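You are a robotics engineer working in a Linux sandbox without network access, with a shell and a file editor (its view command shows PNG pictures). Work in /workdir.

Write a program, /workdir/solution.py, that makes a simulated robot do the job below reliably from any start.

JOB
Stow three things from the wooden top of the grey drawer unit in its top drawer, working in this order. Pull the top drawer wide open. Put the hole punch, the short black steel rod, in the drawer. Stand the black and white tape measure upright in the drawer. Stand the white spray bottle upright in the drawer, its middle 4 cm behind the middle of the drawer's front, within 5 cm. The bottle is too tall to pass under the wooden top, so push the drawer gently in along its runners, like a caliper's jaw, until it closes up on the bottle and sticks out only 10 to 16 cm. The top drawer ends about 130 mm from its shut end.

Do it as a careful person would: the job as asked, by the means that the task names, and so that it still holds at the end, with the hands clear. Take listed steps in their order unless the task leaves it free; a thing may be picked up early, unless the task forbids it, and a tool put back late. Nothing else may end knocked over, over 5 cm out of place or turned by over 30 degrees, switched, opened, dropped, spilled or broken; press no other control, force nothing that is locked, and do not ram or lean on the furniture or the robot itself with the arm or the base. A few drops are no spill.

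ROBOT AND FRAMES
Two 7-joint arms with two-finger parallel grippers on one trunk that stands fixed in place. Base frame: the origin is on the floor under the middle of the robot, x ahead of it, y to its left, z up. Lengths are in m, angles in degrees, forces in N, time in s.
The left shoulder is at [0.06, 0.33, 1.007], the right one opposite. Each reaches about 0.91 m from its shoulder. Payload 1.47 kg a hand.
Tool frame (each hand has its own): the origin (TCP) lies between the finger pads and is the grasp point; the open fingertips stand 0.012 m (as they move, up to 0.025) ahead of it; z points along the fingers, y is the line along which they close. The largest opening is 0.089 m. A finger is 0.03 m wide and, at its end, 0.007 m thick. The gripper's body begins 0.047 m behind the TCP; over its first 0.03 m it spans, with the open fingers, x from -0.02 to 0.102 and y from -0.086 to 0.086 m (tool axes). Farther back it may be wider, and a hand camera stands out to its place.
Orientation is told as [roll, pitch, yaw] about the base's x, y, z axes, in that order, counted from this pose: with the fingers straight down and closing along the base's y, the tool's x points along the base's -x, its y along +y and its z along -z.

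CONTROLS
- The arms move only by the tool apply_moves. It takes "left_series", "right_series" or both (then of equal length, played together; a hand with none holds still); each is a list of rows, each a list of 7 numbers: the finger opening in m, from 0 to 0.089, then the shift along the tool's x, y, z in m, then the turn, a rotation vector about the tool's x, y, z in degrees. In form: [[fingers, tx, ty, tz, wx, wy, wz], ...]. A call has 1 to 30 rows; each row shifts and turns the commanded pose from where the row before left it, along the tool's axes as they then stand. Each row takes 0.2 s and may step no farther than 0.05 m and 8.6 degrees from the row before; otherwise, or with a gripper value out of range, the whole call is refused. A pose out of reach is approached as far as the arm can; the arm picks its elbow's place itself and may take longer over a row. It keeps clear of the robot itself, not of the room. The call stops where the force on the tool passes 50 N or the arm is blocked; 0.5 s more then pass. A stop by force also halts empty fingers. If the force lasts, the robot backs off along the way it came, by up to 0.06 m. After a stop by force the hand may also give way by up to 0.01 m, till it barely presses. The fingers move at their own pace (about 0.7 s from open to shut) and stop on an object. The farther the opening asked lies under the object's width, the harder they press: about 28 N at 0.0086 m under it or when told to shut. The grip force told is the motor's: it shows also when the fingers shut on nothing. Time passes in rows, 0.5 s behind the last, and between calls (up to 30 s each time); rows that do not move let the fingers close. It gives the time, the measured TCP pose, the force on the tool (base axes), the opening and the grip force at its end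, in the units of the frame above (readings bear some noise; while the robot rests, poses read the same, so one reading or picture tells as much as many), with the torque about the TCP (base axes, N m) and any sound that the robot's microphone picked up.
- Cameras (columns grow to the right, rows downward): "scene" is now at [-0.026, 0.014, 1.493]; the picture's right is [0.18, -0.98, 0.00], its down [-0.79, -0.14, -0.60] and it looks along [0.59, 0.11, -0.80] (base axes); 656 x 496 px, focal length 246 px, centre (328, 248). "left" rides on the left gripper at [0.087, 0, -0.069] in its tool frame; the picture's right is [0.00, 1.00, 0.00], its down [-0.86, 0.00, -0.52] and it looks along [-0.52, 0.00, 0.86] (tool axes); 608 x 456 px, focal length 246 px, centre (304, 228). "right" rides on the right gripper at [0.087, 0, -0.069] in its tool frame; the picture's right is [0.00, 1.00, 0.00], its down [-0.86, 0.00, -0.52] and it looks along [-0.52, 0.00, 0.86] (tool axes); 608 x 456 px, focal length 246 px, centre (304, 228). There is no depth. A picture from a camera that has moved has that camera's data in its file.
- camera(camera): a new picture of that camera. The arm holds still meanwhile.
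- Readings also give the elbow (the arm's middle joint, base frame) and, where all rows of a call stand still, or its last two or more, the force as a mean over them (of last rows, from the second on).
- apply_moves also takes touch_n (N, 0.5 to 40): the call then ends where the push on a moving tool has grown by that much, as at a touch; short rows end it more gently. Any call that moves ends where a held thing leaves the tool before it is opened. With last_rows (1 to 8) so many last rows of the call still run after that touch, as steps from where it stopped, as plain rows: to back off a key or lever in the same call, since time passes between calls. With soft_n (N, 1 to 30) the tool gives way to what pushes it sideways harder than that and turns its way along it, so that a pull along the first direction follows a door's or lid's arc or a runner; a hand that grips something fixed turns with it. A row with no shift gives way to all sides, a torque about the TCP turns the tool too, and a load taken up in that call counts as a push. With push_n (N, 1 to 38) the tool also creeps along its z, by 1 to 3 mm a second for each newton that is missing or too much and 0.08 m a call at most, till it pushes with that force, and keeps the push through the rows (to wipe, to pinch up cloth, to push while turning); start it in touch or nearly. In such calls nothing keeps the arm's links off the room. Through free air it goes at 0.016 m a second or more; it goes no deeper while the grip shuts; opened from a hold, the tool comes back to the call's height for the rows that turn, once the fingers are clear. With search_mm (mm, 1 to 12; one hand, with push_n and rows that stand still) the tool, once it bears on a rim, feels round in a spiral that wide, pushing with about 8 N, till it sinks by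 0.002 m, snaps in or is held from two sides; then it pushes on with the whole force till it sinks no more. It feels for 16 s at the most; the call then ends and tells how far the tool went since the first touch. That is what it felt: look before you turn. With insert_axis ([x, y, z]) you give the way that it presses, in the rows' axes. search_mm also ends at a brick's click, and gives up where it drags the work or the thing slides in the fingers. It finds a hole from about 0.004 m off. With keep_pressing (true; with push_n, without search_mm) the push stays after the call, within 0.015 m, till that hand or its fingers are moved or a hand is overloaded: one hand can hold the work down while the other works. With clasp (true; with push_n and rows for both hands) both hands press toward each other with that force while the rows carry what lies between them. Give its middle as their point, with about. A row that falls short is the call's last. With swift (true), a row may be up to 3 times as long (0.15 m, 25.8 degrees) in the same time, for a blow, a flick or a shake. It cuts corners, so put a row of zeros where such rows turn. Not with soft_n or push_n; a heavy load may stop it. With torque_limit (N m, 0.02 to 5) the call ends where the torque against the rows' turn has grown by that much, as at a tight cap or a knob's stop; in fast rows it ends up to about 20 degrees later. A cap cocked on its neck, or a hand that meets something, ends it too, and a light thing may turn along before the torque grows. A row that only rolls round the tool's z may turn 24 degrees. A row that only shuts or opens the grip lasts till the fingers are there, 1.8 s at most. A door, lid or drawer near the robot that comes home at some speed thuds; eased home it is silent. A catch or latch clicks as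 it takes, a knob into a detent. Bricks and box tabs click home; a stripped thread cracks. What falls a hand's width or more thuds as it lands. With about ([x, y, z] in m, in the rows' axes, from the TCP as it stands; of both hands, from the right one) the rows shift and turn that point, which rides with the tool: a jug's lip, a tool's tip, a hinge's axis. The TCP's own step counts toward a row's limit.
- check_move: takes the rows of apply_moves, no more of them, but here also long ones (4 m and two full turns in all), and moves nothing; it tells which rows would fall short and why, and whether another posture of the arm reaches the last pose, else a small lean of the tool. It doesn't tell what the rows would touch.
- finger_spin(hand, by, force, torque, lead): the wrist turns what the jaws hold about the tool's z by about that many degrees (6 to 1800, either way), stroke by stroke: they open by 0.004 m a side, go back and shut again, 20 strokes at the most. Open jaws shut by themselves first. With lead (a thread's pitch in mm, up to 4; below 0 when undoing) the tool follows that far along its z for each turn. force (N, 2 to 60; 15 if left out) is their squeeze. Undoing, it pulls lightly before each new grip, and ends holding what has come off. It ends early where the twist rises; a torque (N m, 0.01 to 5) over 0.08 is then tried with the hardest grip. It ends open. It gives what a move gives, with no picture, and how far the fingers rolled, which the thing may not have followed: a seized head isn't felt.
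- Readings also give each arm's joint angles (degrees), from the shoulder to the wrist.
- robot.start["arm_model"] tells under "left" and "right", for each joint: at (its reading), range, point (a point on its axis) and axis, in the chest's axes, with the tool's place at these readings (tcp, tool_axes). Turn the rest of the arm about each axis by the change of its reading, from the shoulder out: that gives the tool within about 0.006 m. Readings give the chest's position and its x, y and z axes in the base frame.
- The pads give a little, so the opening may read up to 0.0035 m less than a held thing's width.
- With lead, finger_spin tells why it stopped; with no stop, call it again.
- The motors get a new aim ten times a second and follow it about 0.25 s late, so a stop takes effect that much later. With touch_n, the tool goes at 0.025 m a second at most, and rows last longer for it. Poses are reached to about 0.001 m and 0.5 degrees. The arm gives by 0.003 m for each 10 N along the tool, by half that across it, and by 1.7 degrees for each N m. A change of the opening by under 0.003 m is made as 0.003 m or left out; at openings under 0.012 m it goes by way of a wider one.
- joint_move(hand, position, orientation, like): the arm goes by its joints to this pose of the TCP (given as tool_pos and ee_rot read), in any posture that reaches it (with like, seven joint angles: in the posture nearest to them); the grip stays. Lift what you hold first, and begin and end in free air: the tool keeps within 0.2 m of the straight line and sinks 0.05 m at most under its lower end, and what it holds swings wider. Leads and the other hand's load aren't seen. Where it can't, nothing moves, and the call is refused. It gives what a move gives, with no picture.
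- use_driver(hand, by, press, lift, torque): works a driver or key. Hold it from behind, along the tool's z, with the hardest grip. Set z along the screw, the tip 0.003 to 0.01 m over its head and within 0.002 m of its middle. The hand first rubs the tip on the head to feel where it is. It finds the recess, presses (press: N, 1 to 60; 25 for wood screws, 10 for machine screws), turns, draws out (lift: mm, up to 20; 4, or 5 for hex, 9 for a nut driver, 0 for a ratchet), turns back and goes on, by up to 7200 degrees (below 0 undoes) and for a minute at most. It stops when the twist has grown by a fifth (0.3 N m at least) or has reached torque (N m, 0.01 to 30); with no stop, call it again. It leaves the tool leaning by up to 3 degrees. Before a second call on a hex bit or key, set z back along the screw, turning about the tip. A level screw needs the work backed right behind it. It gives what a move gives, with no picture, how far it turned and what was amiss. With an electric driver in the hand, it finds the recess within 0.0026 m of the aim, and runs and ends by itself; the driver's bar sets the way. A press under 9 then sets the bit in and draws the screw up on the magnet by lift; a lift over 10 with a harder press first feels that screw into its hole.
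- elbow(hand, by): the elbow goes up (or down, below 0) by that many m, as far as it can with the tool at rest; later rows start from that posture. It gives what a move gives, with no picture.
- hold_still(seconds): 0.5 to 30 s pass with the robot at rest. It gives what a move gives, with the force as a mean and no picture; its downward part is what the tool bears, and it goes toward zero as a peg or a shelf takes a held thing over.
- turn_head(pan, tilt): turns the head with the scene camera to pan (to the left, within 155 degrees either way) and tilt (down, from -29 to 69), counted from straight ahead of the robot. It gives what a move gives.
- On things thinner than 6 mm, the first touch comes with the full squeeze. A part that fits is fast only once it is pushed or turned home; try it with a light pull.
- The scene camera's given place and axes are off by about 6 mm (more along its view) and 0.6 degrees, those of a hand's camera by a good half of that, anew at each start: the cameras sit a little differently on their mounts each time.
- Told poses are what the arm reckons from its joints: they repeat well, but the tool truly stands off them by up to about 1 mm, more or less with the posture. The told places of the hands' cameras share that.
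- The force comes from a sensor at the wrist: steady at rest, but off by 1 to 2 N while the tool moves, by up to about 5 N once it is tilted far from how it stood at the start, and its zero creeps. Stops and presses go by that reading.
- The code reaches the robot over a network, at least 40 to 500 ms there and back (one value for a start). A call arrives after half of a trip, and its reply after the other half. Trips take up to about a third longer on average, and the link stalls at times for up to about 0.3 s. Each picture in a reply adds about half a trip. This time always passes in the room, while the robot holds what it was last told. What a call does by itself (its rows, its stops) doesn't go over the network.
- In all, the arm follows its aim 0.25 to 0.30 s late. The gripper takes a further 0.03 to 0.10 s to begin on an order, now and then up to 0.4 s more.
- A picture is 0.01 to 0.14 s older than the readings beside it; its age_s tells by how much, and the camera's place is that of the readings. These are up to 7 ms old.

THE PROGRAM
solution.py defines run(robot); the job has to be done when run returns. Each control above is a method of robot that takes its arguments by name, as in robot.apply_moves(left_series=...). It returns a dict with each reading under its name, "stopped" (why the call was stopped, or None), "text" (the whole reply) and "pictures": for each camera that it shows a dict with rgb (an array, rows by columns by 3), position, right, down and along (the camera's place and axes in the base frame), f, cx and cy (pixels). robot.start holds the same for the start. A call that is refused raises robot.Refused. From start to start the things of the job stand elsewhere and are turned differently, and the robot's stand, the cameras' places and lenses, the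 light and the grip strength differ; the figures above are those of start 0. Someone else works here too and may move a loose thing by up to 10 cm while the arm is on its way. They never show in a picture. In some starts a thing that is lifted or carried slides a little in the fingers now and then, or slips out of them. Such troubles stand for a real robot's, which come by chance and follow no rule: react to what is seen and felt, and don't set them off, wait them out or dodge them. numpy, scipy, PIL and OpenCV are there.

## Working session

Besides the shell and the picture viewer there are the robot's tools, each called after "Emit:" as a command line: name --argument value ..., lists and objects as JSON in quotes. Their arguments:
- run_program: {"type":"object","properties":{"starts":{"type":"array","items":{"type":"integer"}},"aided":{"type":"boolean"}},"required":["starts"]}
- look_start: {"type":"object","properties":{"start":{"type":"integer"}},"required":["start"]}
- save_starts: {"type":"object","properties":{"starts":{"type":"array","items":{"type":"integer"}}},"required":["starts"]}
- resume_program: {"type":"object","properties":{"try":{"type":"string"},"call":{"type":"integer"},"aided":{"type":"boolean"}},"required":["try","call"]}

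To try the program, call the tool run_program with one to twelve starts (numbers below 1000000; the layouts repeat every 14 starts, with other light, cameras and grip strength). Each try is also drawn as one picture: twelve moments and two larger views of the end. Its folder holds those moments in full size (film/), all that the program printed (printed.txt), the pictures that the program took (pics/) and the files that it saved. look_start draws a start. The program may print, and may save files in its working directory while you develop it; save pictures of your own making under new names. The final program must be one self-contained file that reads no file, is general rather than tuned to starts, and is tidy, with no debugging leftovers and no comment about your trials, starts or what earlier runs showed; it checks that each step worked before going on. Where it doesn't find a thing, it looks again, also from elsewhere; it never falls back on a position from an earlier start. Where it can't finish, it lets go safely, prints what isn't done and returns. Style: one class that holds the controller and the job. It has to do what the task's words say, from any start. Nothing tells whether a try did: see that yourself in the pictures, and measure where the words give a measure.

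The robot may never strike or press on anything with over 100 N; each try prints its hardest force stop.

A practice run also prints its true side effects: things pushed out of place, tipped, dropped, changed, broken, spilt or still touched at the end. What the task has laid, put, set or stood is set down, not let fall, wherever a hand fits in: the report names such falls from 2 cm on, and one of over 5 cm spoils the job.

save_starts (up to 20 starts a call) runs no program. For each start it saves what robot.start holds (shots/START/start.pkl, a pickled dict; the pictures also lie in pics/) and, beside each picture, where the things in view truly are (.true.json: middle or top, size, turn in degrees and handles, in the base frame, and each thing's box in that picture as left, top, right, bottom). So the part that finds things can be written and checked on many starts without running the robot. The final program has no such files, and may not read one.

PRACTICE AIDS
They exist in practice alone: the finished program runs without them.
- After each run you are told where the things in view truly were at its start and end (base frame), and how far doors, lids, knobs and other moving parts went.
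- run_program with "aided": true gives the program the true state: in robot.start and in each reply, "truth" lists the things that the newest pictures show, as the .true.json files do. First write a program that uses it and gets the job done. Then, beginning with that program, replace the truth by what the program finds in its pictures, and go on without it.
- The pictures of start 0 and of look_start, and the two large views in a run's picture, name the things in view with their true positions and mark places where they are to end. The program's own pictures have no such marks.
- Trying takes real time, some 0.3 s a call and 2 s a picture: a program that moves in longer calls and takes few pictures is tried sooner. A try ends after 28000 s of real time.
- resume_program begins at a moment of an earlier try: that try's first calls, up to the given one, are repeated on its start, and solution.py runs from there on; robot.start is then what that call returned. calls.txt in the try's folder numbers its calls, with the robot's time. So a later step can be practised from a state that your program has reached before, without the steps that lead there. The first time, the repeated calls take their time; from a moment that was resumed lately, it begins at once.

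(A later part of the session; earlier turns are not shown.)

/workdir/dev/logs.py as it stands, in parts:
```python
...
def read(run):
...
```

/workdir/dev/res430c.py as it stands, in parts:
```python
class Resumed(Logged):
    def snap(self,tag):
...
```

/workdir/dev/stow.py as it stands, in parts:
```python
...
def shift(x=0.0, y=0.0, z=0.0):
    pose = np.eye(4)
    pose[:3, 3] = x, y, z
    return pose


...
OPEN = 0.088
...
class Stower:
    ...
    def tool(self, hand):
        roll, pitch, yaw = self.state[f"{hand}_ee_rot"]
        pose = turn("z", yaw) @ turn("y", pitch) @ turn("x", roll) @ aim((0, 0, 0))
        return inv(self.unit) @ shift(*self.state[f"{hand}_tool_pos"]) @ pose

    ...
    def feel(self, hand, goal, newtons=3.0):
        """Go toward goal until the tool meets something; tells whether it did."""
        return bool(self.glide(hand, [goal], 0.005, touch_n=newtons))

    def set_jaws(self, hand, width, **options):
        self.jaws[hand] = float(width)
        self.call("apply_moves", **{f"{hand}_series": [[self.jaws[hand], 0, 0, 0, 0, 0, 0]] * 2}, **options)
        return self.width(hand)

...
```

```bash
cd /workdir; sed -n 800,1130p dev/stow.py
```

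```text
    def which_way_up(self, views):
        """The score and the pose that fit best, in colours and edges, for the tape measure resting where it is."""
        def merit(fit):
            score, pose = fit
            case, near = carry_points(pose, CASE + CASE_MIDDLE), int((views[0]["eye"] - pose[:3, 3]) @ pose[:3, 1] > 0)
            return score * (0.1 + self.edge_share(views[0], case) + self.edge_share(views[0], case[near::2]))

        known, score = self.places[TAPE], functools.partial(self.support, views, TAPE)
        spot = shift(*self.mark(TAPE, known)[:2], self.level_under(known))
        seeds = [spot @ turn("z", yaw) @ rest for rest in (np.eye(4), ON_A_FACE[0], *ON_THE_RIM) for yaw in YAWS[::2]]
        return max((climb(score, pose, self.nudges(TAPE), 3) for pose in [known, *seeds]), key=merit)

    def study_tape(self):
        """Tell which way up the tape measure is, with a close look at the two corners that mark its base."""
        hand = next((hand for hand, tool in self.viewpoints() if self.travel(hand, tool)), None)
        if hand:
            score, self.places[TAPE] = self.which_way_up(self.close_views(hand, TAPE))
            if score > THINGS[TAPE]["least score"][1]:
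                self.studied.add(TAPE)
            else:
                del self.places[TAPE]
            self.park()

    def survey(self):
        """Look for the things from afar and, for those that don't show, from over the drawer and the top."""
        def still_wanted():
            for name in wanted:
                self.locate(views, name)
            return [name for name in wanted if name not in self.places]

        self.park()
        views = [self.look(camera) for camera in CAMERAS]
        shut_in = [name for name in (PUNCH, TAPE) if self.stowed(name) and self.places[name][0, 3] > -0.03]
        wanted = [name for name in reversed(THINGS) if name not in shut_in]
        wanted = still_wanted()
        for (hand, side), (x, tilt) in itertools.product(HANDS.items(), ((-0.2, 0), (-0.03, 15))):
            if wanted:
                self.park(but=hand)
                if self.travel(hand, aim((x, 0.1 * side, 0.32), -20 * side, tilt)):
                    views.append(self.look(hand))
                    wanted = still_wanted()
        self.park()
        if TAPE in self.places.keys() - self.studied and (self.in_drawer(self.places[TAPE]) or not self.upright(TAPE)):
            self.study_tape()

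    def close_views(self, hand, name):
        """What the hand's camera shows of a thing; the bottle is too big for that camera alone."""
        cameras = [hand] + [camera for camera in CAMERAS if camera != hand and name == BOTTLE]
        return [self.without_others(self.look(camera), name) for camera in cameras]

    def inspect(self, hand, name):
        """Correct a thing's place from close by, or raise if it has gone from there."""
        views, known = self.close_views(hand, name), self.places[name]
        score, pose = self.refine(views, name, known, self.nudges(name))
        if (score < THINGS[name]["least score"][1]
                or self.agreement(views, name, pose) < THINGS[name]["least agreement"][int(self.in_drawer(known))]
                or norm(self.mark(name, pose) - self.mark(name, known)) > 0.017):
            self.set_down.discard(name)
            self.studied.discard(name)
            raise RuntimeError(f"the {name} is not where it was seen before")
        self.places[name] = pose

    def hanging(self, hand):
        """The pose in which the bottle is seen to hang in the jaws."""
        tool = self.tool(hand)
        moves = [lambda pose, size, axis=axis: shift(*0.012 * size * axis) @ pose for axis in tool[:3, (0, 2)].T]
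        moves.append(lambda pose, size: tool @ turn("y", 4 * size) @ inv(tool) @ pose)
        return self.refine(self.close_views(hand, BOTTLE), BOTTLE, tool @ self.held[1], moves, 0.08)[1]

    # ---- Planning ----

    @staticmethod
    def lines(begin, end, shares):
        """Points along some lines from begin to end, each by way of two more points."""
        one, two = (2 * begin + end) / 3, (begin + 2 * end) / 3
        vias = [(one + (0, y, z), two + (0, y, z)) for y in (0, -0.06, 0.06, -0.12, 0.12) for z in (0, 0.06, 0.14)]
        corners = [np.array([x, point[1] + y, max(point[2], 0.03) + z]) for point in (begin, end)
                   for x in (-0.08, -0.2) for y in (0, -0.12, 0.12) for z in (0, 0.1)]
        corners += [point + (0, 0, z) for point in (begin, end) for z in (0.06, 0.14)]
        vias += [(via, (via + end) / 2) if norm(via - begin) < norm(via - end) else ((begin + via) / 2, via)
                 for via in corners]
        weights = np.maximum(1 - np.abs(3 * shares[:, None] - np.arange(4)), 0)
        return weights @ np.array([(begin, *pair, end) for pair in vias])

    def path_costs(self, hand, paths, width, ignore, load):
        """Costs of paths for their length, strain and tight spots. A load is to stay low and over the furniture."""
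        ground, other, twist, strain = self.clearance(hand, paths, width, ignore, load)
        gap, strain = np.minimum(ground + 0.01, other), np.minimum(strain, 6)
        cost = (4 * norm(np.diff(paths[..., :3, 3], axis=-2), axis=-1).sum(axis=-1)
                + strain.mean(axis=-1) + strain.max(axis=-1) / 2
                + 150 * np.maximum(0.05 - (other if load else gap), 0).mean(axis=-1)
                + 4 * (np.abs(np.diff(twist, axis=-1)) > 180).sum(axis=-1))
        if load:
            x, y = np.moveaxis((paths @ load[1])[..., :2, 3], -1, 0)
            outside = np.abs(y) - np.where(x > 0, TOP_HALF_WIDTH, INNER_HALF_WIDTH) + 0.05
            cost += 30 * (ground + np.maximum(outside + 0.05, 0)).mean(axis=-1)
            cost[outside.max(axis=-1) > np.maximum(outside[..., 0], 0) + 0.015] = np.inf
        cost[gap.min(axis=-1) < np.minimum(gap[..., [0, -1]].min(axis=-1) - 0.002, 0.012)] = np.inf
        return cost

    def routes(self, hand, start, goal, width, ignore=(), load=None):
        """The best clear path between two poses for each way round and each timing of the turn, the best first."""
        relative = Rotation.from_matrix(goal[:3, :3] @ start[:3, :3].T)
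        spin = 2 * np.arctan2(*relative.as_quat(canonical=True)[2:])
        lean = (Rotation.from_rotvec([0, 0, -spin]) * relative).as_rotvec()
        shares, found = np.linspace(0, 1, 37), []
        lines = self.lines(start[:3, 3], goal[:3, 3], shares)
        timings = [timing[:, None] for timing in (shares, ramp(shares, 0, 2 / 3), ramp(shares, 1 / 3, 1))]
        for whole, timing in itertools.product((spin, spin - np.copysign(2 * np.pi, spin)), timings):
            turning = Rotation.from_rotvec(timing * [0, 0, whole]) * Rotation.from_rotvec(timing * lean)
            paths = np.tile(np.eye(4), (*lines.shape[:2], 1, 1))
            paths[..., :3, :3], paths[..., :3, 3] = turning.as_matrix() @ start[:3, :3], lines
            costs = self.path_costs(hand, paths, width, ignore, load) + abs(whole) / 3
            found.append((costs.min(), list(paths[costs.argmin(), 4::4])))
        return [path for cost, path in sorted(found, key=first) if np.isfinite(cost)]

    def grasp_pose(self, name, grip):
        """The grip on the thing where it is, raised so that the fingertips clear what it rests on."""
        pose = self.places[name] @ grip["pose"]
        lowest = pose[2, 3] + self.fingertip(grip["width"]) * pose[2, 2] - 0.015 * abs(pose[2, 0])
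        return shift(z=max(0.0, self.level_under(self.places[name]) + 0.0015 - lowest)) @ pose

    def load(self, name, grip):
        """A thing and its pose in the tool's frame, once the jaws have shut on it with this grip."""
        return name, inv(self.grasp_pose(name, grip)) @ self.places[name] @ turn("z", grip["skew"])

    @staticmethod
    def by_the_neck(load):
        return load is not None and load[0] == BOTTLE and inv(load[1])[2, 3] < UNDER_HEAD

    def retreat(self, load, share=1.0):
        """The tool's shift away from a load that it has set down, or a share of it.

        It is back along the fingers, but level and longer from under the bottle's head, which they would hook."""
        if self.by_the_neck(load):
            return shift(*-0.09 * share * across(np.eye(3)[2], load[1][:3, 2]))
        return shift(z=-0.06 * share)

    def distrust(self, hand, name, pose):
        """Cost of a grasp for being like those that have missed the thing."""
        return sum(2 * max(1 - apart(pose, missed)[1] / 40, 0) for missed in self.misses[hand, name])

    def spots_in_drawer(self, name):
        """Poses at which a thing is stowed, and their costs. The middle lane is the bottle's."""
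        if name == BOTTLE:
            spots = [shift(self.inner_face() + BOTTLE_SETBACK) @ turn("z", yaw) for yaw in (90, -90)]
        else:
            spots = [shift(x, y) @ turn("z", yaw) for x in (-0.11, -0.15, -0.19) for y in (-0.13, 0.13) for yaw in YAWS]
        return [(shift(z=FLOOR_LEVEL) @ pose, 0) for pose in spots]

    def way_stations(self, name):
        """Poses in the drawer's middle from which a thing is easy to take anew with another grip, and their costs.

        The tape measure lies there with its round side toward a side wall, so that a hand can come in aslant."""
        spots, cost = [], 6 if self.upright(name) else 1
        if name == BOTTLE:
            spots = [shift(x) @ turn("z", yaw) for x in (-0.1, -0.15) for yaw in YAWS]
        elif name == TAPE:
            spots = [shift(x) @ turn("z", yaw) @ rest for x in (-0.11, -0.16) for yaw in (0, 180) for rest in ON_A_FACE]
        spots = [shift(z=FLOOR_LEVEL) @ pose for pose in spots]
        gaps = [apart(pose, self.places[name]) for pose in spots]
        return [(pose, cost) for pose, (distance, angle) in zip(spots, gaps) if distance > 0.08 or angle > 40]

    def spots_aside(self, name, wanted):
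        """Poses at which a thing leaves the way to the wanted one free, and their costs."""
        if self.in_drawer(self.places[name]):
            spots = self.spots_in_drawer(name) + self.way_stations(name)
        else:
            spots = [(shift(x, y) @ turn("z", yaw), 0)
                     for x in (0.07, 0.14) for y in np.linspace(-0.22, 0.22, 7) for yaw in YAWS[::2]]
        side = self.mark(wanted, self.places[wanted])[1]
        return [(pose, cost + 40 * max(0.26 - abs(pose[1, 3] - side), 0)) for pose, cost in spots]

    def placings(self, hand, start, load, width, spots):
        """Ways to set a held thing down, the best first, each as a cost and four tool poses.

        The poses lead from past the top's edge down into the drawer, low along it and to rest."""
        name, in_hand = load
        drop = self.level_under(start @ in_hand) - self.level_under(spots[0][0])
        ways = [(spot, spot, cost) for spot, cost in spots]
        if name == BOTTLE and drop:
            ways = [(shift(x - spot[0, 3]) @ spot, spot, extra) for spot, cost in spots if not cost
                    for x, extra in ((-0.07, 0), (-0.14, 2))] + [way for way in ways if way[2]]
        entry, rest, cost = map(np.array, zip(*ways))
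        entry, rest = entry @ inv(in_hand), rest @ inv(in_hand)
        stages = [shift(z=LIFT + drop) @ entry, shift(z=LIFT) @ entry, shift(z=LIFT) @ rest, rest]
        leaving = [rest @ self.retreat(load, share) for share in (0.5, 1)]
        gap, (distance, angle) = min(OPEN, width + 0.018), apart(start, rest)
        cost = (cost + 5 * distance + angle / 150 + self.pose_cost(hand, stages, gap, (name,), load).max(axis=0)
                + self.pose_cost(hand, leaving, gap, (name,)).max(axis=0) / 3)
        return [(cost[k], [stage[k] for stage in stages]) for k in np.argsort(cost)[:6] if np.isfinite(cost[k])]

    def carry_way(self, hand, start, load, width, spots, lead=()):
        """A path for a held thing that the arm can follow after lead, and the poses that end it; or None."""
        for _, stages in self.placings(hand, start, load, width, spots):
            for path in self.routes(hand, start, stages[0], width, (load[0], "back"), load)[:2]:
                if self.reachable(hand, [*lead, *path, *stages[1:], stages[-1] @ self.retreat(load)]):
                    return path, stages
        return None

    def plan_pick(self, name, spots):
        """A hand, a grip and the path to a pose short of it, such that the thing can go to one of the spots."""
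        options, ignore = [], (name, "back") if self.places[name][0, 3] > WORK_DEPTH - 0.07 else (name,)
        for hand, grip in itertools.product(HANDS, THINGS[name]["grips"]):
            pose, load = self.grasp_pose(name, grip), self.load(name, grip)
            if abs(pose[2, 1]) > 0.2 or pose[2, 2] > 0.05:
                continue
            stages = [*(pose @ shift(z=z) for z in np.linspace(-0.1, 0, 6)), shift(z=LIFT) @ pose]
            cost = (grip["cost"] + self.distrust(hand, name, pose) + 10 * max(-0.2 - pose[0, 2], 0)
                    + self.pose_cost(hand, stages, grip["gap"], ignore).max())
            if np.isfinite(cost):
                for placing, _ in self.placings(hand, pose, load, grip["width"], spots)[:1]:
                    options.append((cost + placing, hand, grip, stages, load))
        for _, hand, grip, (hover, *_, pose, lifted), load in sorted(options, key=first)[:16]:
            for path in self.routes(hand, self.tool(hand), hover, grip["gap"])[:3]:
                lead = path + [pose, lifted]
                if self.reachable(hand, lead):
                    if self.carry_way(hand, lifted, load, grip["width"], spots, lead):
                        return hand, grip, path
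                    break
        return None

    def way_up(self, yaw, along, back, early):
        """Poses of the fallen bottle as it rises, while its base slides along after it.

        It also turns and moves back: late or, if early, before it has risen much."""
        lean, shares = lean_of(self.places[BOTTLE]), np.linspace(0, 1, 13)
        foot = self.places[BOTTLE] @ inv(tipped(lean))
        slide = -np.copysign(along, lean) * foot[:3, 1]
        timing = (np.maximum(1.5 * shares - 0.5, shares / 4), ramp(shares, 0, 0.4)) if early else (shares, shares ** 2)
        return np.array([shift(*slide * risen + (-back * turned, 0, LIFT * risen ** 4)) @ foot @ turn("z", yaw * turned)
                         @ tipped(lean * (1 - risen)) for risen, turned in zip(*timing)])

    def plan_raising(self):
        """A hand, a grip on the fallen bottle's neck, the path to a pose short of it, and the choice of its way up."""
        choices = lattice(range(-120, 121, 30), (0, 0.06, 0.12, 0.18), (0, 0.04, 0.08), (0, 1))
        ways, options = np.array([self.way_up(*choice) for choice in choices]), []
        way_costs = np.abs(choices) @ (1 / 45, 5, 15, 2) + 25 * np.maximum(np.abs(ways[:, -1, 1, 3]) - 0.1, 0)
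        side = np.copysign(90, -lean_of(self.places[BOTTLE]))
        leans = [(0, 90), (0, 75), (0, 60), (0, 103), (20, 90), (-20, 90)]
        for hand, (aside, tilt), roll in itertools.product(HANDS, leans, (0, 180)):
            grip = make_grip(aim((0.002, 0, 0.185), side + aside, tilt, roll) @ shift(z=-0.008), 0.033, 0.048,
                             abs(90 - tilt) / 30 + abs(aside) / 10)
            tools, load = ways @ grip["pose"], (BOTTLE, inv(grip["pose"]))
            rest = shift(z=-LIFT) @ tools[:, -1:]
            stages = np.concatenate([tools[:, :1] @ [shift(z=z) for z in (-0.1, -0.066, -0.033)], tools,
                                     rest @ [self.retreat(load, share) for share in (0.5, 1)]], axis=1)
            ground, other, twist, _ = self.clearance(hand, tools, grip["gap"], (BOTTLE, PUNCH), load)
            gaps = np.minimum(ground, other)
            costs = (grip["cost"] + way_costs + self.distrust(hand, BOTTLE, tools[0, 0])
                     + self.pose_cost(hand, stages, grip["gap"], (BOTTLE, PUNCH, "back")).max(axis=1)
                     + self.pose_cost(hand, rest[:, 0], grip["gap"], (BOTTLE,), load))
            costs[(gaps.min(axis=1) < gaps[:, 0] - 0.004) | (np.abs(twist - 180).max(axis=1) > 150)] = np.inf
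            options += [(costs[k], hand, grip, list(stages[k]), choices[k])
                        for k in np.argsort(costs)[:8] if np.isfinite(costs[k])]
        for _, hand, grip, stages, choice in sorted(options, key=first)[:24]:
            for path in self.routes(hand, self.tool(hand), stages[0], grip["gap"])[:2]:
                if self.reachable(hand, path + stages[1:]):
                    return hand, grip, path, choice
        return None

    # ---- The drawer ----

    def widest(self):
        """The opening at which the drawer's front is just short of the robot's stand."""
        return min(0.44, self.unit[0, 3] + FRONT_FACE - STAND_EDGE - 0.012)

    def note_opening(self, opening):
        for name, pose in self.places.items():
            if self.in_drawer(pose):
                self.places[name] = shift(x=self.opening - opening) @ pose
        self.opening = opening

    def pull_handle(self, hand):
        """Feel for the drawer's front, pinch the cup pull from above and below and draw it out by a hand's width."""
        def at(x):
            return aim((FRONT_FACE - self.opening + x, 0, HANDLE_LEVEL), 0, 90, -90 * HANDS[hand])

        gap = self.jaws[hand] = 0.07
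        if not self.travel(hand, at(-0.1)):
            raise RuntimeError("the handle is out of reach")
        self.move(hand, [at(-0.06)])
        if not self.feel(hand, at(0.005 + self.opening)):
            raise RuntimeError("the drawer's front is not where it was seen")
        error = self.tool(hand)[0, 3] + self.fingertip(gap) - at(0)[0, 3]
        if self.unit_touched:
            self.note_opening(self.opening - error)
        elif abs(error) < 0.02:
            self.unit = self.unit @ shift(x=error)
        else:
            raise RuntimeError("the fingers met something short of the drawer's front")
        self.move(hand, [at(-self.fingertip(0.035) - 0.002)])
        if not 0.025 < self.set_jaws(hand, 0, soft_n=2) < 0.045:
            raise RuntimeError("the jaws missed the handle")
        self.unit, self.unit_touched = self.unit @ shift(z=self.tool(hand)[2, 3] - HANDLE_LEVEL), True
        for distance, stride in ((0.03, 0.004), (0.09 - self.opening, 0.012)):
            start = self.tool(hand)
            self.glide(hand, [shift(x=-distance) @ start], stride)
            self.note_opening(self.opening + start[0, 3] - self.tool(hand)[0, 3])
            if self.width(hand) < 0.025:
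                raise RuntimeError("the handle slipped from the jaws")
        self.ajar = self.opening > 0.09
        self.set_jaws(hand, gap)
        self.move(hand, [shift(x=-0.035, z=0.004) @ self.tool(hand)])

    def take_front(self, end):
        """Pinch the upper edge of the drawer's front at a spot from which it can be slid to end; returns the hand."""
        def at(y, roll, lift=0.0):
            return aim((self.inner_face() - FRONT_THICKNESS / 2, y, FRONT_TOP - 0.008 + lift), 90, 0, roll)

        gap, begin, options = 0.066, self.opening, []
        for hand, y, roll in itertools.product(HANDS, (-0.18, -0.14, -0.08, 0.08, 0.14, 0.18), (0, 180)):
            stages, cost = [at(y, roll, 0.08)], 2 * self.parked(hand)
            for opening in (end, begin):
                self.note_opening(opening)
                stages.insert(1, at(y, roll))
                cost += self.pose_cost(hand, [at(y, roll, 0.08), at(y, roll)], gap, ("front",)).max()
            if np.isfinite(cost):
                options.append((cost, hand, stages))
        for _, hand, stages in sorted(options, key=first)[:8]:
            self.park(but=hand)
            for path in self.routes(hand, self.tool(hand), stages[0], gap)[:3]:
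                if self.reachable(hand, path + stages[1:]):
                    self.jaws[hand] = gap
                    self.move(hand, path)
                    self.move(hand, [shift(z=0.045) @ stages[1]])
                    if self.feel(hand, stages[1], 4):
                        raise RuntimeError("the fingers landed on the drawer's front")
                    self.set_jaws(hand, 0.026)
                    self.follow_front(hand)
```

```bash
cd /workdir; sed -n 1130,1430p dev/stow.py; cat dev/res430c.py; cat dev/ver.py
```

```text
                    self.follow_front(hand)
                    return hand
        raise RuntimeError("the drawer's front is out of reach")

    def follow_front(self, hand):
        """Take the drawer's opening from the hand that holds its front."""
        if abs(self.width(hand) - 0.03) > 0.003:
            raise RuntimeError("the jaws don't hold the drawer's front")
        self.note_opening(FRONT_FACE + FRONT_THICKNESS / 2 - self.tool(hand)[0, 3])

    def slide_drawer(self, end, stride, newtons):
        """Slide the drawer to this opening; the last stretch is slow and ends at a touch."""
        hand = self.take_front(end)
        near = end + np.clip(self.opening - end, -0.03, 0.03)
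        self.glide(hand, [shift(x=self.opening - near) @ self.tool(hand)], stride)
        self.follow_front(hand)
        self.glide(hand, [shift(x=self.opening - end) @ self.tool(hand)], 0.003, touch_n=newtons)
        self.follow_front(hand)
        self.set_jaws(hand, 0.055)
        self.move(hand, [shift(z=0.08) @ self.tool(hand)])

    def open_drawer(self):
        if not self.ajar:
            self.pull_handle("left" if self.unit[1, 3] > 0.03 else "right")
        if self.ajar:
            self.slide_drawer(self.widest(), 0.012, 12)

    def closed_up(self):
        """The opening at which the top's edge meets the bottle's shoulder."""
        return self.opening + carry_points(self.places[BOTTLE], rings((0.115, 0.045, 0.024)))[:, 0].max()

    def close_drawer(self):
        self.slide_drawer(self.closed_up(), 0.006, 9)

    # ---- Handling the things ----

    def take_hold(self, hand, name, grip, path):
        """Follow path, come in along the fingers, looking on the way, and shut the jaws on a thing."""
        self.misses[hand, name].append(self.grasp_pose(name, grip))
        self.jaws[hand] = grip["gap"]
        self.move(hand, path)
        for back in (0.1, 0.05):
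            self.inspect(hand, name)
            pose = self.grasp_pose(name, grip)
            self.move(hand, [pose @ shift(z=-back), pose @ shift(z=-0.05)])
        if name == PUNCH:
            self.feel(hand, shift(z=-0.008) @ pose)
            if abs(self.tool(hand)[2, 3] - pose[2, 3]) > 0.007:
                raise RuntimeError("the fingers met something beside the punch")
            self.move(hand, [shift(z=0.0015) @ self.tool(hand)])
        elif self.feel(hand, pose):
            raise RuntimeError(f"the fingers met the {name}")
        self.inspect(hand, name)
        self.tare = self.weight(hand)
        self.set_down.discard(name)
        self.studied.discard(name)
        if abs(self.set_jaws(hand, 0) - grip["width"]) > 0.008:
            raise RuntimeError(f"the jaws missed the {name}")
        self.held = self.load(name, grip)
        self.misses[hand, name].pop()

    def dragging(self, hand):
        """Tells whether the bottle's weight is off the hand that holds it."""
        return self.held[0] == BOTTLE and self.weight(hand) - self.tare < 4

    def lower(self, hand, level):
        """Bring the held thing straight down till it meets the face at this level.

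        A bottle that has sunk in the jaws and trails is first lifted, so that it hangs straight. A slide in the
        jaws can feel like a touch, so an early touch has to take weight off the hand or to come again and again."""
        if self.dragging(hand):
            self.move(hand, [shift(z=0.02) @ self.tool(hand)], stride=0.008)
        name, in_hand = self.held
        cover = np.array(THINGS[name]["balls"])
        height = (carry_points(self.tool(hand) @ in_hand, cover[:, :3])[:, 2] - cover[:, 3]).min() - level
        rest = shift(z=-height) @ self.tool(hand)
        if height > 0.06 and not self.dragging(hand):
            self.move(hand, [shift(z=0.055) @ rest], stride=0.02)
        borne = self.weight(hand)
        for _ in range(4):
            met = self.feel(hand, shift(z=-0.015) @ rest, 2.5)
            early = self.tool(hand)[2, 3] - rest[2, 3]
            if self.width(hand) < 0.005:
                raise RuntimeError(f"the {name} slipped from the jaws")
            if not met or early < 0.005 or borne - self.weight(hand) > 2:
                break
        if not met or early > 0.05:
            raise RuntimeError(f"the {name} did not come to stand where it should")
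        self.held = name, inv(self.tool(hand)) @ shift(z=-early) @ self.tool(hand) @ in_hand

    def release(self, hand):
        """Open the jaws a little and back away from what is between them; at a snag, ease off and open them wide.

        If the bottle has sunk so that its head rests on the fingers, they first go down to its neck again."""
        retreat = self.retreat(self.held)
        sunk = inv(self.held[1])[2, 3] - NECK if self.by_the_neck(self.held) else 0
        if self.held:
            name, in_hand = self.held
            pose = self.tool(hand) @ in_hand
            rest = max(THINGS[name]["rests"], key=lambda rest: rest[2, :3] @ pose[2, :3])
            self.places[name], self.held = shift(z=self.level_under(pose) + rest[2, 3] - pose[2, 3]) @ pose, None
        self.set_jaws(hand, min(OPEN, self.width(hand) + 0.018))
        if sunk > 0.008:
            self.feel(hand, shift(z=-sunk) @ self.tool(hand), 12)
        for _ in range(3):
            back = self.tool(hand) @ retreat
            if not self.glide(hand, [back, shift(z=0.04) @ back], 0.005, touch_n=3):
                return
            self.feel(hand, shift(z=-0.015) @ self.tool(hand))
            self.set_jaws(hand, OPEN)
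        raise RuntimeError(f"the {hand} hand does not come free")

    def transfer(self, name, spots):
        """Take a thing to one of the spots; False if no hand gets at it."""
        plan = self.plan_pick(name, spots)
        if not plan:
            return False
        (hand, grip, path), level = plan, self.level_under(spots[0][0])
        self.take_hold(hand, name, grip, path)
        del self.places[name]
        self.move(hand, [shift(z=LIFT) @ self.tool(hand)], stride=0.008)
        if name == BOTTLE and (self.tool(hand) @ self.held[1] - self.hanging(hand))[2, 3] > 0.015:
            raise RuntimeError(f"the {name} slid in the jaws")
        way = self.carry_way(hand, self.tool(hand), self.held, self.width(hand), spots)
        if not way:
            raise RuntimeError(f"there is no clear way for the {name}")
        path, (_, low, over, _) = way
        self.move(hand, path, stride=0.025, swing=6)
        self.lower(hand, level)
        if apart(low, over)[0] > 0.01:
            raised = shift(z=0.02) @ self.tool(hand)
            self.move(hand, [raised, shift(*(over - low)[:3, 3]) @ raised], stride=0.015)
            self.lower(hand, level)
        self.release(hand)
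        self.set_down.add(name)
        return True

    def raise_bottle(self):
        """Take the fallen bottle by its neck and stand it up near where its base is; False if no hand gets at it."""
        plan = self.plan_raising()
        if not plan:
            return False
        (hand, grip, path, choice), level = plan, self.level_under(self.places[BOTTLE])
        self.take_hold(hand, BOTTLE, grip, path)
        way = self.way_up(*choice) @ grip["pose"]
        del self.places[BOTTLE]
        self.move(hand, list(shift(*(self.tool(hand) - way[0])[:3, 3]) @ way[1:]), stride=0.01, swing=3)
        pose = self.hanging(hand)
        self.held = BOTTLE, inv(self.tool(hand)) @ pose
        swing = np.degrees(np.cross(pose[:3, 2], (0, 0, 1)) @ self.tool(hand)[:3, 1])
        self.move(hand, [self.tool(hand) @ turn("y", swing)], swing=2)
        self.lower(hand, level)
        self.release(hand)
        return True

    def crest(self, name):
        """The middle of the upper side of a thing in the drawer; of the fallen bottle, that of its belly."""
        if name == BOTTLE:
            return carry_points(self.places[name], np.array([BELLY]))[0] + (0, 0, 0.029)
        x, y, z = self.mark(name, self.places[name])
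        return x, y, 2 * z - FLOOR_LEVEL

    def toward_room(self, name):
        """The shift that takes a thing in the drawer most clear of the drawer's edges and of the other things."""
        def crowding(step):
            points = carry_points(step @ self.places[name], np.array(THINGS[name]["balls"])[:, :3])
            x, y, _ = points.T
            gaps = [-x, x - self.inner_face(), INNER_HALF_WIDTH - np.abs(y)]
            gaps += [norm(points[:, None] - other, axis=-1).min(axis=-1) - 0.04 for other in others]
            return np.exp(-np.array(gaps) / 0.04).sum()

        others = [carry_points(pose, np.array(THINGS[other]["balls"])[:, :3])
                  for other, pose in self.places.items() if other not in (name, PUNCH)]
        return min((shift(*0.07 * turn("z", yaw)[:3, 0]) for yaw in YAWS), key=crowding)

    def drag(self, name):
        """Press shut fingers on a thing that is hemmed in in the drawer and draw it clear; False if none get there."""
        if not self.in_drawer(self.places[name]) or name == BOTTLE and self.upright(name):
            return False
        crest, step, options = self.crest(name), self.toward_room(name), []
        for hand, heading, tilt, roll in itertools.product(HANDS, YAWS, (15, 30, 45, 60), (0, 180)):
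            corner = shift(np.copysign(0.015, roll - 90), 0, -self.fingertip(0))
            pose = aim(crest, heading, tilt, roll) @ corner
            over = shift(z=0.012) @ pose
            stages = [*(over @ shift(z=-back) for back in (0.1, 0.05, 0)), pose, step @ pose]
            options.append((tilt / 30 + self.pose_cost(hand, stages, 0, (name,)).max(), hand, stages))
        for cost, hand, (hover, _, over, pose, _) in sorted(options, key=first)[:8]:
            if np.isfinite(cost) and self.travel(hand, hover):
                self.set_jaws(hand, 0)
                self.move(hand, [over], stride=0.015)
                if self.feel(hand, shift(z=-0.012) @ pose, 6):
                    pressed = shift(z=-0.004) @ self.tool(hand)
                    self.glide(hand, [pressed, step @ pressed], 0.005)
                self.move(hand, [shift(z=0.012) @ self.tool(hand), step @ hover], stride=0.015)
                del self.places[name]
                self.studied.discard(name)
                return True
        return False

    def make_way(self, name, plan):
        """Move aside a thing without which there would be a plan for the named one; False if there is none."""
        for other in [other for other in self.places if other != name]:
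            pose = self.places.pop(other)
            in_the_way = plan() is not None
            self.places[other] = pose
            if in_the_way and self.transfer(other, self.spots_aside(other, name)):
                return True
        return False

    def stand_up(self):
        """Raise the fallen bottle, or make room for that."""
        if not (self.raise_bottle() or self.make_way(BOTTLE, self.plan_raising) or self.drag(BOTTLE)):
            raise RuntimeError(f"no hand gets at the fallen {BOTTLE}")

    def bring(self, name, spots):
        """Take a thing to one of the spots, or move aside what keeps it from there; False if neither can be done."""
        return self.transfer(name, spots) or self.make_way(name, lambda: self.plan_pick(name, spots))

    def stow(self, name):
        """Bring a thing to its place in the drawer, or a step nearer to that."""
        if name not in self.places:
            raise RuntimeError(f"the {name} is nowhere to be seen")
        spots = self.spots_in_drawer(name)
        if self.in_place(name):
            self.transfer(name, spots)
            self.set_down.add(name)
        elif not (name in self.set_down and self.bring(name, spots)
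                  or self.bring(name, spots + self.way_stations(name)) or self.drag(name)):
            self.studied.discard(name)
            raise RuntimeError(f"no hand gets at the {name}")

    # ---- The job ----

    def upright(self, name):
        return self.places[name][2, 2] > 0.985

    def in_place(self, name):
        """Tells whether a thing is where the job wants it. While there are tries left, the bottle has less leeway."""
        if name not in self.places or not self.in_drawer(self.places[name]):
            return False
        if name != BOTTLE:
            return name == PUNCH or self.upright(name)
        off = norm(self.places[name][:2, 3] - (self.inner_face() + BOTTLE_SETBACK, 0))
        leeway = 0.035 if self.tries[f"stow the {name}"] < TRIES else 0.047
        return self.upright(name) and off < leeway and self.closed_up() < 0.11 + leeway

    def stowed(self, name):
        return name in self.set_down and self.in_place(name)

    def steps_left(self):
        """What is still to do, in order, as words and action."""
        steps = {f"stow the {name}": functools.partial(self.stow, name) for name in THINGS if not self.stowed(name)}
        if BOTTLE in self.places and not self.upright(BOTTLE):
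            steps = {f"raise the fallen {BOTTLE}": self.stand_up, **steps}
        narrow = not self.ajar or self.opening < self.widest() - 0.03
        if narrow and any(self.tries[words] < TRIES for words in steps):
            steps = {"pull the drawer wide open": self.open_drawer, **steps}
        if not self.stowed(BOTTLE) or self.opening > self.closed_up() + 0.008:
            steps["push the drawer up to the bottle"] = self.close_drawer
        return steps

    def next_step(self):
        """The first step that has tries left and what it needs, or None."""
        for words, action in self.steps_left().items():
            if self.tries[words] < TRIES and (action != self.close_drawer or self.stowed(BOTTLE)):
                self.tries[words] += 1
                return action
            if action == self.open_drawer:
                break
        return None

    def let_go(self):
        """Set down what is held, and free the hands."""
        for hand in HANDS:
            if not self.parked(hand):
                if self.held and self.width(hand) > 0.005:
                    self.attempt(lambda: self.lower(hand, self.level_under(self.tool(hand) @ self.held[1])))
                self.attempt(lambda: self.release(hand))

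    @staticmethod
    def attempt(action, times=1):
        """Tells whether an action went through in so many attempts."""
        for _ in range(times):
            try:
                action()
                return True
            except RuntimeError as trouble:
                print(f"Trouble: {trouble}.")
        return False

    def work(self):
        if self.attempt(self.find_unit, 2):
            while self.attempt(self.survey, 3) and (step := self.next_step()):
                if not self.attempt(step):
                    self.let_go()
        left = self.steps_left()
        print(f"Not done: {'; '.join(left)}." if left else "The job is done.")


def run(robot):
    Stower(robot).work()

class Resumed(Logged):
    def snap(self,tag):
        ims=[]
        for c in ('left','right','scene'):
            r=self.robot.camera(camera=c); im=r['pictures'][c]['rgb'][...,::-1]
            if c=='right': im=im[120:360,200:520]
            if c=='scene': im=im[170:350,240:480]
            ims.append(cv2.resize(im,(400,300),interpolation=cv2.INTER_CUBIC))
        note('SNAP',tag,[(t['centre'],t['yaw'],t['tilt']) for t in r.get('truth',[]) if t['name']==BOTTLE])
        im=np.vstack(ims); cv2.putText(im,tag,(5,20),0,0.6,(0,255,255),2); self.snaps.append(im); cv2.imwrite('steps.png',np.hstack(self.snaps))
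    def shoulder(self,hand): return self.from_base(np.add({'left': [0.06, 0.33, 0.0], 'right': [0.06, -0.33, 0.0]}[hand],[0.0, 0.0, 1.007]))
    def go(self):
        self.snaps=[]
        self.lasttruth={}; self.unit=shift(0.5396,-0.05,0.8955); self.opening=0.394; self.ajar=self.unit_touched=True
        self.set_down={PUNCH,TAPE}; self.jaws['left']=0.0; self.tare=-0.2
        note(self.state['t'],self.tool('left')[:3,3],self.state['left_force'])
        T=shift(0.433,-0.0533,1.1131)@turn('z',10.6)@turn('y',-65.1)@turn('x',-0.3)@aim((0,0,0))
        B=shift(0.438,-0.05,1.052-0.135)@turn('z',-124)@shift(0.0035)
        self.held=BOTTLE,inv(T)@B
        h='left'
        self.set_jaws(h,0.036); self.set_jaws(h,0); self.snap('slid')
        self.lower(h,FLOOR_LEVEL); self.snap('down')
        retreat=self.retreat(self.held); self.held=None
        self.set_jaws(h,self.width(h)+0.018); self.snap('opened')
        self.feel(h,shift(z=0.05-self.tool(h)[2,3])@self.tool(h),12); self.snap('sunk')
        back=self.tool(h)@retreat
        self.glide(h,[back,shift(z=0.04)@back],0.005,touch_n=3); self.snap('back')
def run(robot):
    try: Resumed(robot).go()
    except Exception: print(traceback.format_exc()[-900:])
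import sys,glob,json,cv2,numpy as np,os
tiles=[]
for d in sorted(glob.glob(f'../runs/{sys.argv[1]}_*')):
    sc=sorted(glob.glob(d+'/pics/*_scene.png'))
    f=sc[-2]; j=json.load(open(f[:-4]+'.json')); im=cv2.imread(f)
    p=np.array([0.38,-0.04,0.8])-j['position']; z=p@j['along']; u=int(j['cx']+j['f']*(p@j['right'])/z); v=int(j['cy']+j['f']*(p@j['down'])/z)
    im=cv2.copyMakeBorder(im,100,100,100,100,0)[v+100-115:v+100+85,u+100-125:u+100+125]
    im=cv2.resize(im,None,fx=2,fy=2,interpolation=cv2.INTER_CUBIC); cv2.putText(im,d.split('_')[-1]+' '+os.path.basename(f),(5,20),0,0.6,(0,255,255),2); tiles.append(im)
while len(tiles)%4: tiles.append(0*tiles[0])
cv2.imwrite('ver.png',np.vstack([np.hstack(tiles[i:i+4]) for i in range(0,len(tiles),4)]))
```

```bash
cd /workdir/dev; cp stow.py stow_v13.py; python - <<'E'
s=open('stow.py').read()
s=s.replace("""            self.feel(hand, shift(z=-sunk) @ self.tool(hand), 12)
""","""            self.feel(hand, shift(z=-sunk) @ self.tool(hand), 12)
            self.set_jaws(hand, OPEN)
""")
s=s.replace("they first go down to its neck again.\"\"\"","they first go down to its neck and open wide.\"\"\"")
open('stow.py','w').write(s)
r=open('res430c.py').read()
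r=r.replace("self.snap('sunk')\n","self.snap('sunk')\n        self.set_jaws(h,OPEN); self.snap('wide')\n")
open('res430d.py','w').write(r)
E
awk 'length>120' stow.py; cat stow.py aid.py res430d.py > ../solution.py; cat aid.py | head -60
```

```text
import time,pickle,builtins,traceback
LOG=[]; OUT=open('log.txt','w')
def note(*a): builtins.print(*a,file=OUT,flush=True)
def print(*a): note(*a); builtins.print(*a)
class Logged(Stower):
    seen={}
    def truth(self): return {t['name']:t for t in self.state.get('truth',[])}
    def true_pose(self,t):
        n=t['name']; c=t['centre']
        if n==PUNCH: P=shift(c[0],c[1],c[2]-0.006)@turn('z',t['yaw']-90)
        elif n==TAPE: P=shift(c[0],c[1],c[2]-0.0335)@turn('z',t['yaw'])
        else: P=shift(c[0],c[1],c[2]-0.135)@turn('z',t['yaw'])@shift(0.0035)
        return inv(self.unit)@P
    tag='?'
    def call(self,control,**a):
        r=super().call(control,**a)
        if control=='apply_moves':
            h='left' if 'left_series' in a else 'right'; T=self.tool(h); tw=self.posture(h,T)
            note('  %5.1f %s n%d'%(r['t'],h[0],len(a[h+'_series'])),{k:v for k,v in a.items() if 'series' not in k} or '',np.round(T[:3,3],4).tolist(),'F',r[h+'_force'],'M',r[h+'_wrist_torque'],'w',r[h+'_gripper_width'],'q',[int(q) for q in r[h+'_joint angles']],'st %.1f'%tw[3],(r['stopped'] or '').replace('the force on the tool changed by as much as was asked','TOUCH').split(';')[0][:100],*[l for l in r['text'].split('\n') if l.startswith('heard')])
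        if control=='elbow': note('  ELBOW',a['hand'],r['t'],r[a['hand']+'_joint angles'],r[a['hand']+'_elbow'],r['stopped'])
        if control=='joint_move': note('  JM',a['hand'],r['t'],r[a['hand']+'_joint angles'],r['stopped'])
        if control=='camera':
            c=a['camera']
            LOG.append(dict(tag=self.tag,cam=c,n=len(LOG),pic={k:(cv2.imencode('.png',v)[1] if k=='rgb' else v) for k,v in r['pictures'][c].items()},truth=self.truth(),unit=self.unit.copy(),opening=self.opening,held=self.held,places=dict(self.places),state={k:v for k,v in self.state.items() if k not in('pictures','truth','text')}))
        for n,t in self.truth().items():
            if n in THINGS and self.opening>0.33 and abs(self.truth().get('top drawer',{'now':self.opening})['now']-self.opening)<0.004:
                o=self.seen.get(n); now=(*t['centre'],t['yaw'],t['tilt'])
                if o and not(self.held and self.held[0]==n) and (norm(np.subtract(o[:3],now[:3]))>0.004 or abs((o[3]-now[3]+180)%360-180)>6 or abs(o[4]-now[4])>4): note('MOVED',r.get('t'),n,o,'->',now)
                self.seen[n]=now
        return r
    def reachable(self,hand,path):
        try: r=self.robot.check_move(**{f"{hand}_series": self.rows(hand, path, 1.0, 180)})
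        except self.robot.Refused as e: note('   REFUSED',e); return False
        if 'fall short' in r['text']: note('   CHECK',len(path),r['text'][:150])
        return 'fall short' not in r['text']
    def plan_pick(self,name,spots):
        t=time.process_time(); p=super().plan_pick(name,spots)
        if not p: note('PLAN',name,None,'cpu %.1f'%(time.process_time()-t)); return p
        G=self.grasp_pose(name,p[1])
        note('PLAN',name,p[0],'z',np.round(G[:3,2],2).tolist(),'x',np.round(G[:3,0],2).tolist(),np.round(p[1]['pose'][:3,3],3).tolist(),p[1]['width'],'skew',p[1]['skew'],'cpu %.1f'%(time.process_time()-t))
        return p
    def err(self,n,P=None):
        P=self.places.get(n) if P is None else P; t=self.lasttruth.get(n)
        if P is None: return n[:5]+' NONE'+(' (MISSED)' if t else '')
        if not t: return n[:5]+' notruth'
        if n==BOTTLE and t['tilt']>12: return 'spray lean %.0f tilt%s centre e%s'%(lean_of(P),t['tilt'],np.round(1000*((self.unit@P@shift(-0.0035,0,0.135))[:3,3]-t['centre'])).astype(int).tolist())
        if n==TAPE and t['tilt']>12: return 'tape seen tilt %.0f%s true tilt%s z%.3f centre e%s'%(np.degrees(np.arccos(np.clip(P[2,2],-1,1))),'L' if abs(P[2,1])>0.9 else '',t['tilt'],t['centre'][2],np.round(1000*((self.unit@P@shift(0,0,0.0335))[:3,3]-t['centre'])).astype(int).tolist())
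        T=self.true_pose(t); d=(P[:3,3]-T[:3,3])*1000; y=np.degrees(np.arctan2(P[1,0],P[0,0])-np.arctan2(T[1,0],T[0,0])); m=360 if n==BOTTLE else 180; y=(y+m/2)%m-m/2
        return '%s@%s e%s %.0f° tilt%s up%.1f%s'%(n[:5],np.round(P[:3,3],3).tolist(),np.round(d).astype(int).tolist(),y,t['tilt'],P[2,2],' BAD' if norm(d)>15 or abs(y)>20 else '')
    def photo(self,c):
        v=super().photo(c); self.lasttruth.update(self.truth()); return v
    def refine(self,views,name,*a):
        r=super().refine(views,name,*a); self.last='sc %.1f ag %.2f mv %.0f'%(r[0],self.agreement(views,name,r[1]),1000*apart(r[1],a[0])[0]); self.lastpose=r[1]; return r
    def search(self,views,name):
        r=super().search(views,name); self.scores.append('%s %.0f'%(name[:4],r[0])); return r
    def find_unit(self):
        self.tag='UNIT'; self.lasttruth={}; super().find_unit(); hd=self.lasttruth.get('top drawer',{'handles':[[0,0,0]]})['handles'][0]
        self.true_unit=shift(hd[0]-0.0044,hd[1],0.895); note('UNIT',np.round((self.unit-self.true_unit)[:3,3]*1000,1).tolist())
```

Emit:
resume_program --try "051_start430" --call 157 --aided true

```text
start 430: the program ran to its end; ended at 309 s after 27 calls; force stops 0; side effects: spray is still touched; picture: runs/063_start430/film.png
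truly, at the start (base frame, m): top drawer middle [0.775, -0.05, 0.779], slid to 0.0 (shut 0.0, open 0.475); hole punch middle [0.648, -0.053, 0.901], turned 180.0 degrees; tape measure middle [0.754, -0.073, 0.928], turned -89.0 degrees; spray bottle middle [0.709, 0.07, 1.03], turned -108.0 degrees; spray bottle trigger middle [0.72, 0.105, 1.12], turned to -0.0 degrees (shut 0.0, open 20.0)
truly, at the end (base frame, m): top drawer middle [0.381, -0.05, 0.779], slid to 0.3942 (shut 0.0, open 0.475); hole punch middle [0.431, 0.073, 0.766], turned 177.0 degrees; tape measure middle [0.348, 0.077, 0.794], turned -60.0 degrees; spray bottle middle [0.422, -0.066, 0.896], turned -128.0 degrees; spray bottle trigger middle [0.447, -0.037, 0.986], turned to -0.0 degrees (shut 0.0, open 20.0)
truly, parts that move: top drawer slides from 0 (shut) to 475 (open) mm: 0 at the start, 0 to 394.2 on the way, 394.2 at the end; spray bottle trigger turns from 0 (shut) to 20 (open) degrees: -0 at the start, -0 to -0 on the way, -0 at the end; second drawer slides from 0 (shut) to 475 (open) mm: 0 at the start, 0 to 0 on the way, 0 at the end; third drawer slides from 0 (shut) to 475 (open) mm: 0 at the start, 0 to 0 on the way, 0 at the end
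```

```bash
cd /workdir; ls runs/063_start430; cat runs/063_start430/log.txt; cat runs/063_start430/printed.txt; diff dev/stow_v13.py dev/stow.py
```

```text
calls.txt
film
film.png
log.txt
pics
printed.txt
solution.py
steps.png
283.9 [-0.1063 -0.0039  0.1131] [-1.7, -2.1, -7.3]
  285.2 l n2  [-0.1058, -0.0032, 0.1113] F [-1.3, -2.2, -7.8] M [0.33, -0.23, 0.19] w 0.0364 q [77, 4, -12, 123, -76, 64, -58] st 0.0 
  286.6 l n2  [-0.106, -0.0032, 0.1113] F [-1.6, -2.1, -1.7] M [0.32, -0.24, 0.17] w 0.0364 q [77, 3, -12, 124, -77, 64, -57] st 0.0 
SNAP slid [([0.432, -0.065, 0.931], -124.0, 15)]
  291.0 l n3  [-0.1064, -0.0039, 0.1321] F [-1.6, -1.9, -7.8] M [0.24, -0.28, 0.14] w 0.034 q [77, 2, -11, 123, -75, 65, -60] st 0.0 
  292.0 l n1  [-0.1067, -0.0032, 0.1163] F [-1.7, -2.1, -7.7] M [0.26, -0.24, 0.16] w 0.0335 q [77, 3, -11, 123, -76, 64, -58] st 0.0 
  294.8 l n15 {'touch_n': 2.5} [-0.1059, -0.0035, 0.0803] F [-1.0, -2.2, -4.5] M [0.2, -0.35, 0.16] w 0.0335 q [83, 7, -18, 125, -78, 62, -53] st 0.0 stopped in row 10 (left hand): TOUCH
SNAP down [([0.429, -0.06, 0.901], -126.0, 13)]
  297.8 l n2  [-0.1057, -0.0032, 0.0792] F [-1.8, -1.8, -6.1] M [0.34, -0.21, 0.16] w 0.0512 q [83, 7, -18, 125, -77, 61, -54] st 0.0 
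MOVED 297.8 spray bottle (0.429, -0.06, 0.901, -126.0, 13) -> (0.431, -0.067, 0.901, -126.0, 12)
SNAP opened [([0.431, -0.067, 0.901], -126.0, 12)]
  301.4 l n6 {'touch_n': 12} [-0.1064, -0.0038, 0.0516] F [-2.0, -2.9, 1.4] M [0.07, -0.21, 0.11] w 0.0516 q [82, 10, -17, 125, -79, 60, -49] st 0.1 
MOVED 301.4 spray bottle (0.431, -0.067, 0.901, -126.0, 12) -> (0.425, -0.063, 0.897, -128.0, 3)
SNAP sunk [([0.424, -0.063, 0.897], -128.0, 3)]
  304.6 l n2  [-0.1063, -0.0036, 0.0507] F [-1.8, -2.2, -1.7] M [0.2, -0.23, 0.15] w 0.0876 q [82, 10, -17, 125, -79, 60, -49] st 0.1 
SNAP wide [([0.424, -0.064, 0.896], -129.0, 2)]
  307.7 l n27 {'touch_n': 3} [-0.1124, -0.0056, 0.0508] F [-2.1, -2.5, -1.1] M [0.19, -0.26, 0.16] w 0.0876 q [82, 10, -17, 126, -79, 61, -49] st 0.1 stopped in row 3 (left hand): TOUCH
SNAP back [([0.422, -0.066, 0.896], -128.0, 1)]
1223c1223
<         If the bottle has sunk so that its head rests on the fingers, they first go down to its neck again."""
---
>         If the bottle has sunk so that its head rests on the fingers, they first go down to its neck and open wide."""
1233a1234
>             self.set_jaws(hand, OPEN)
```

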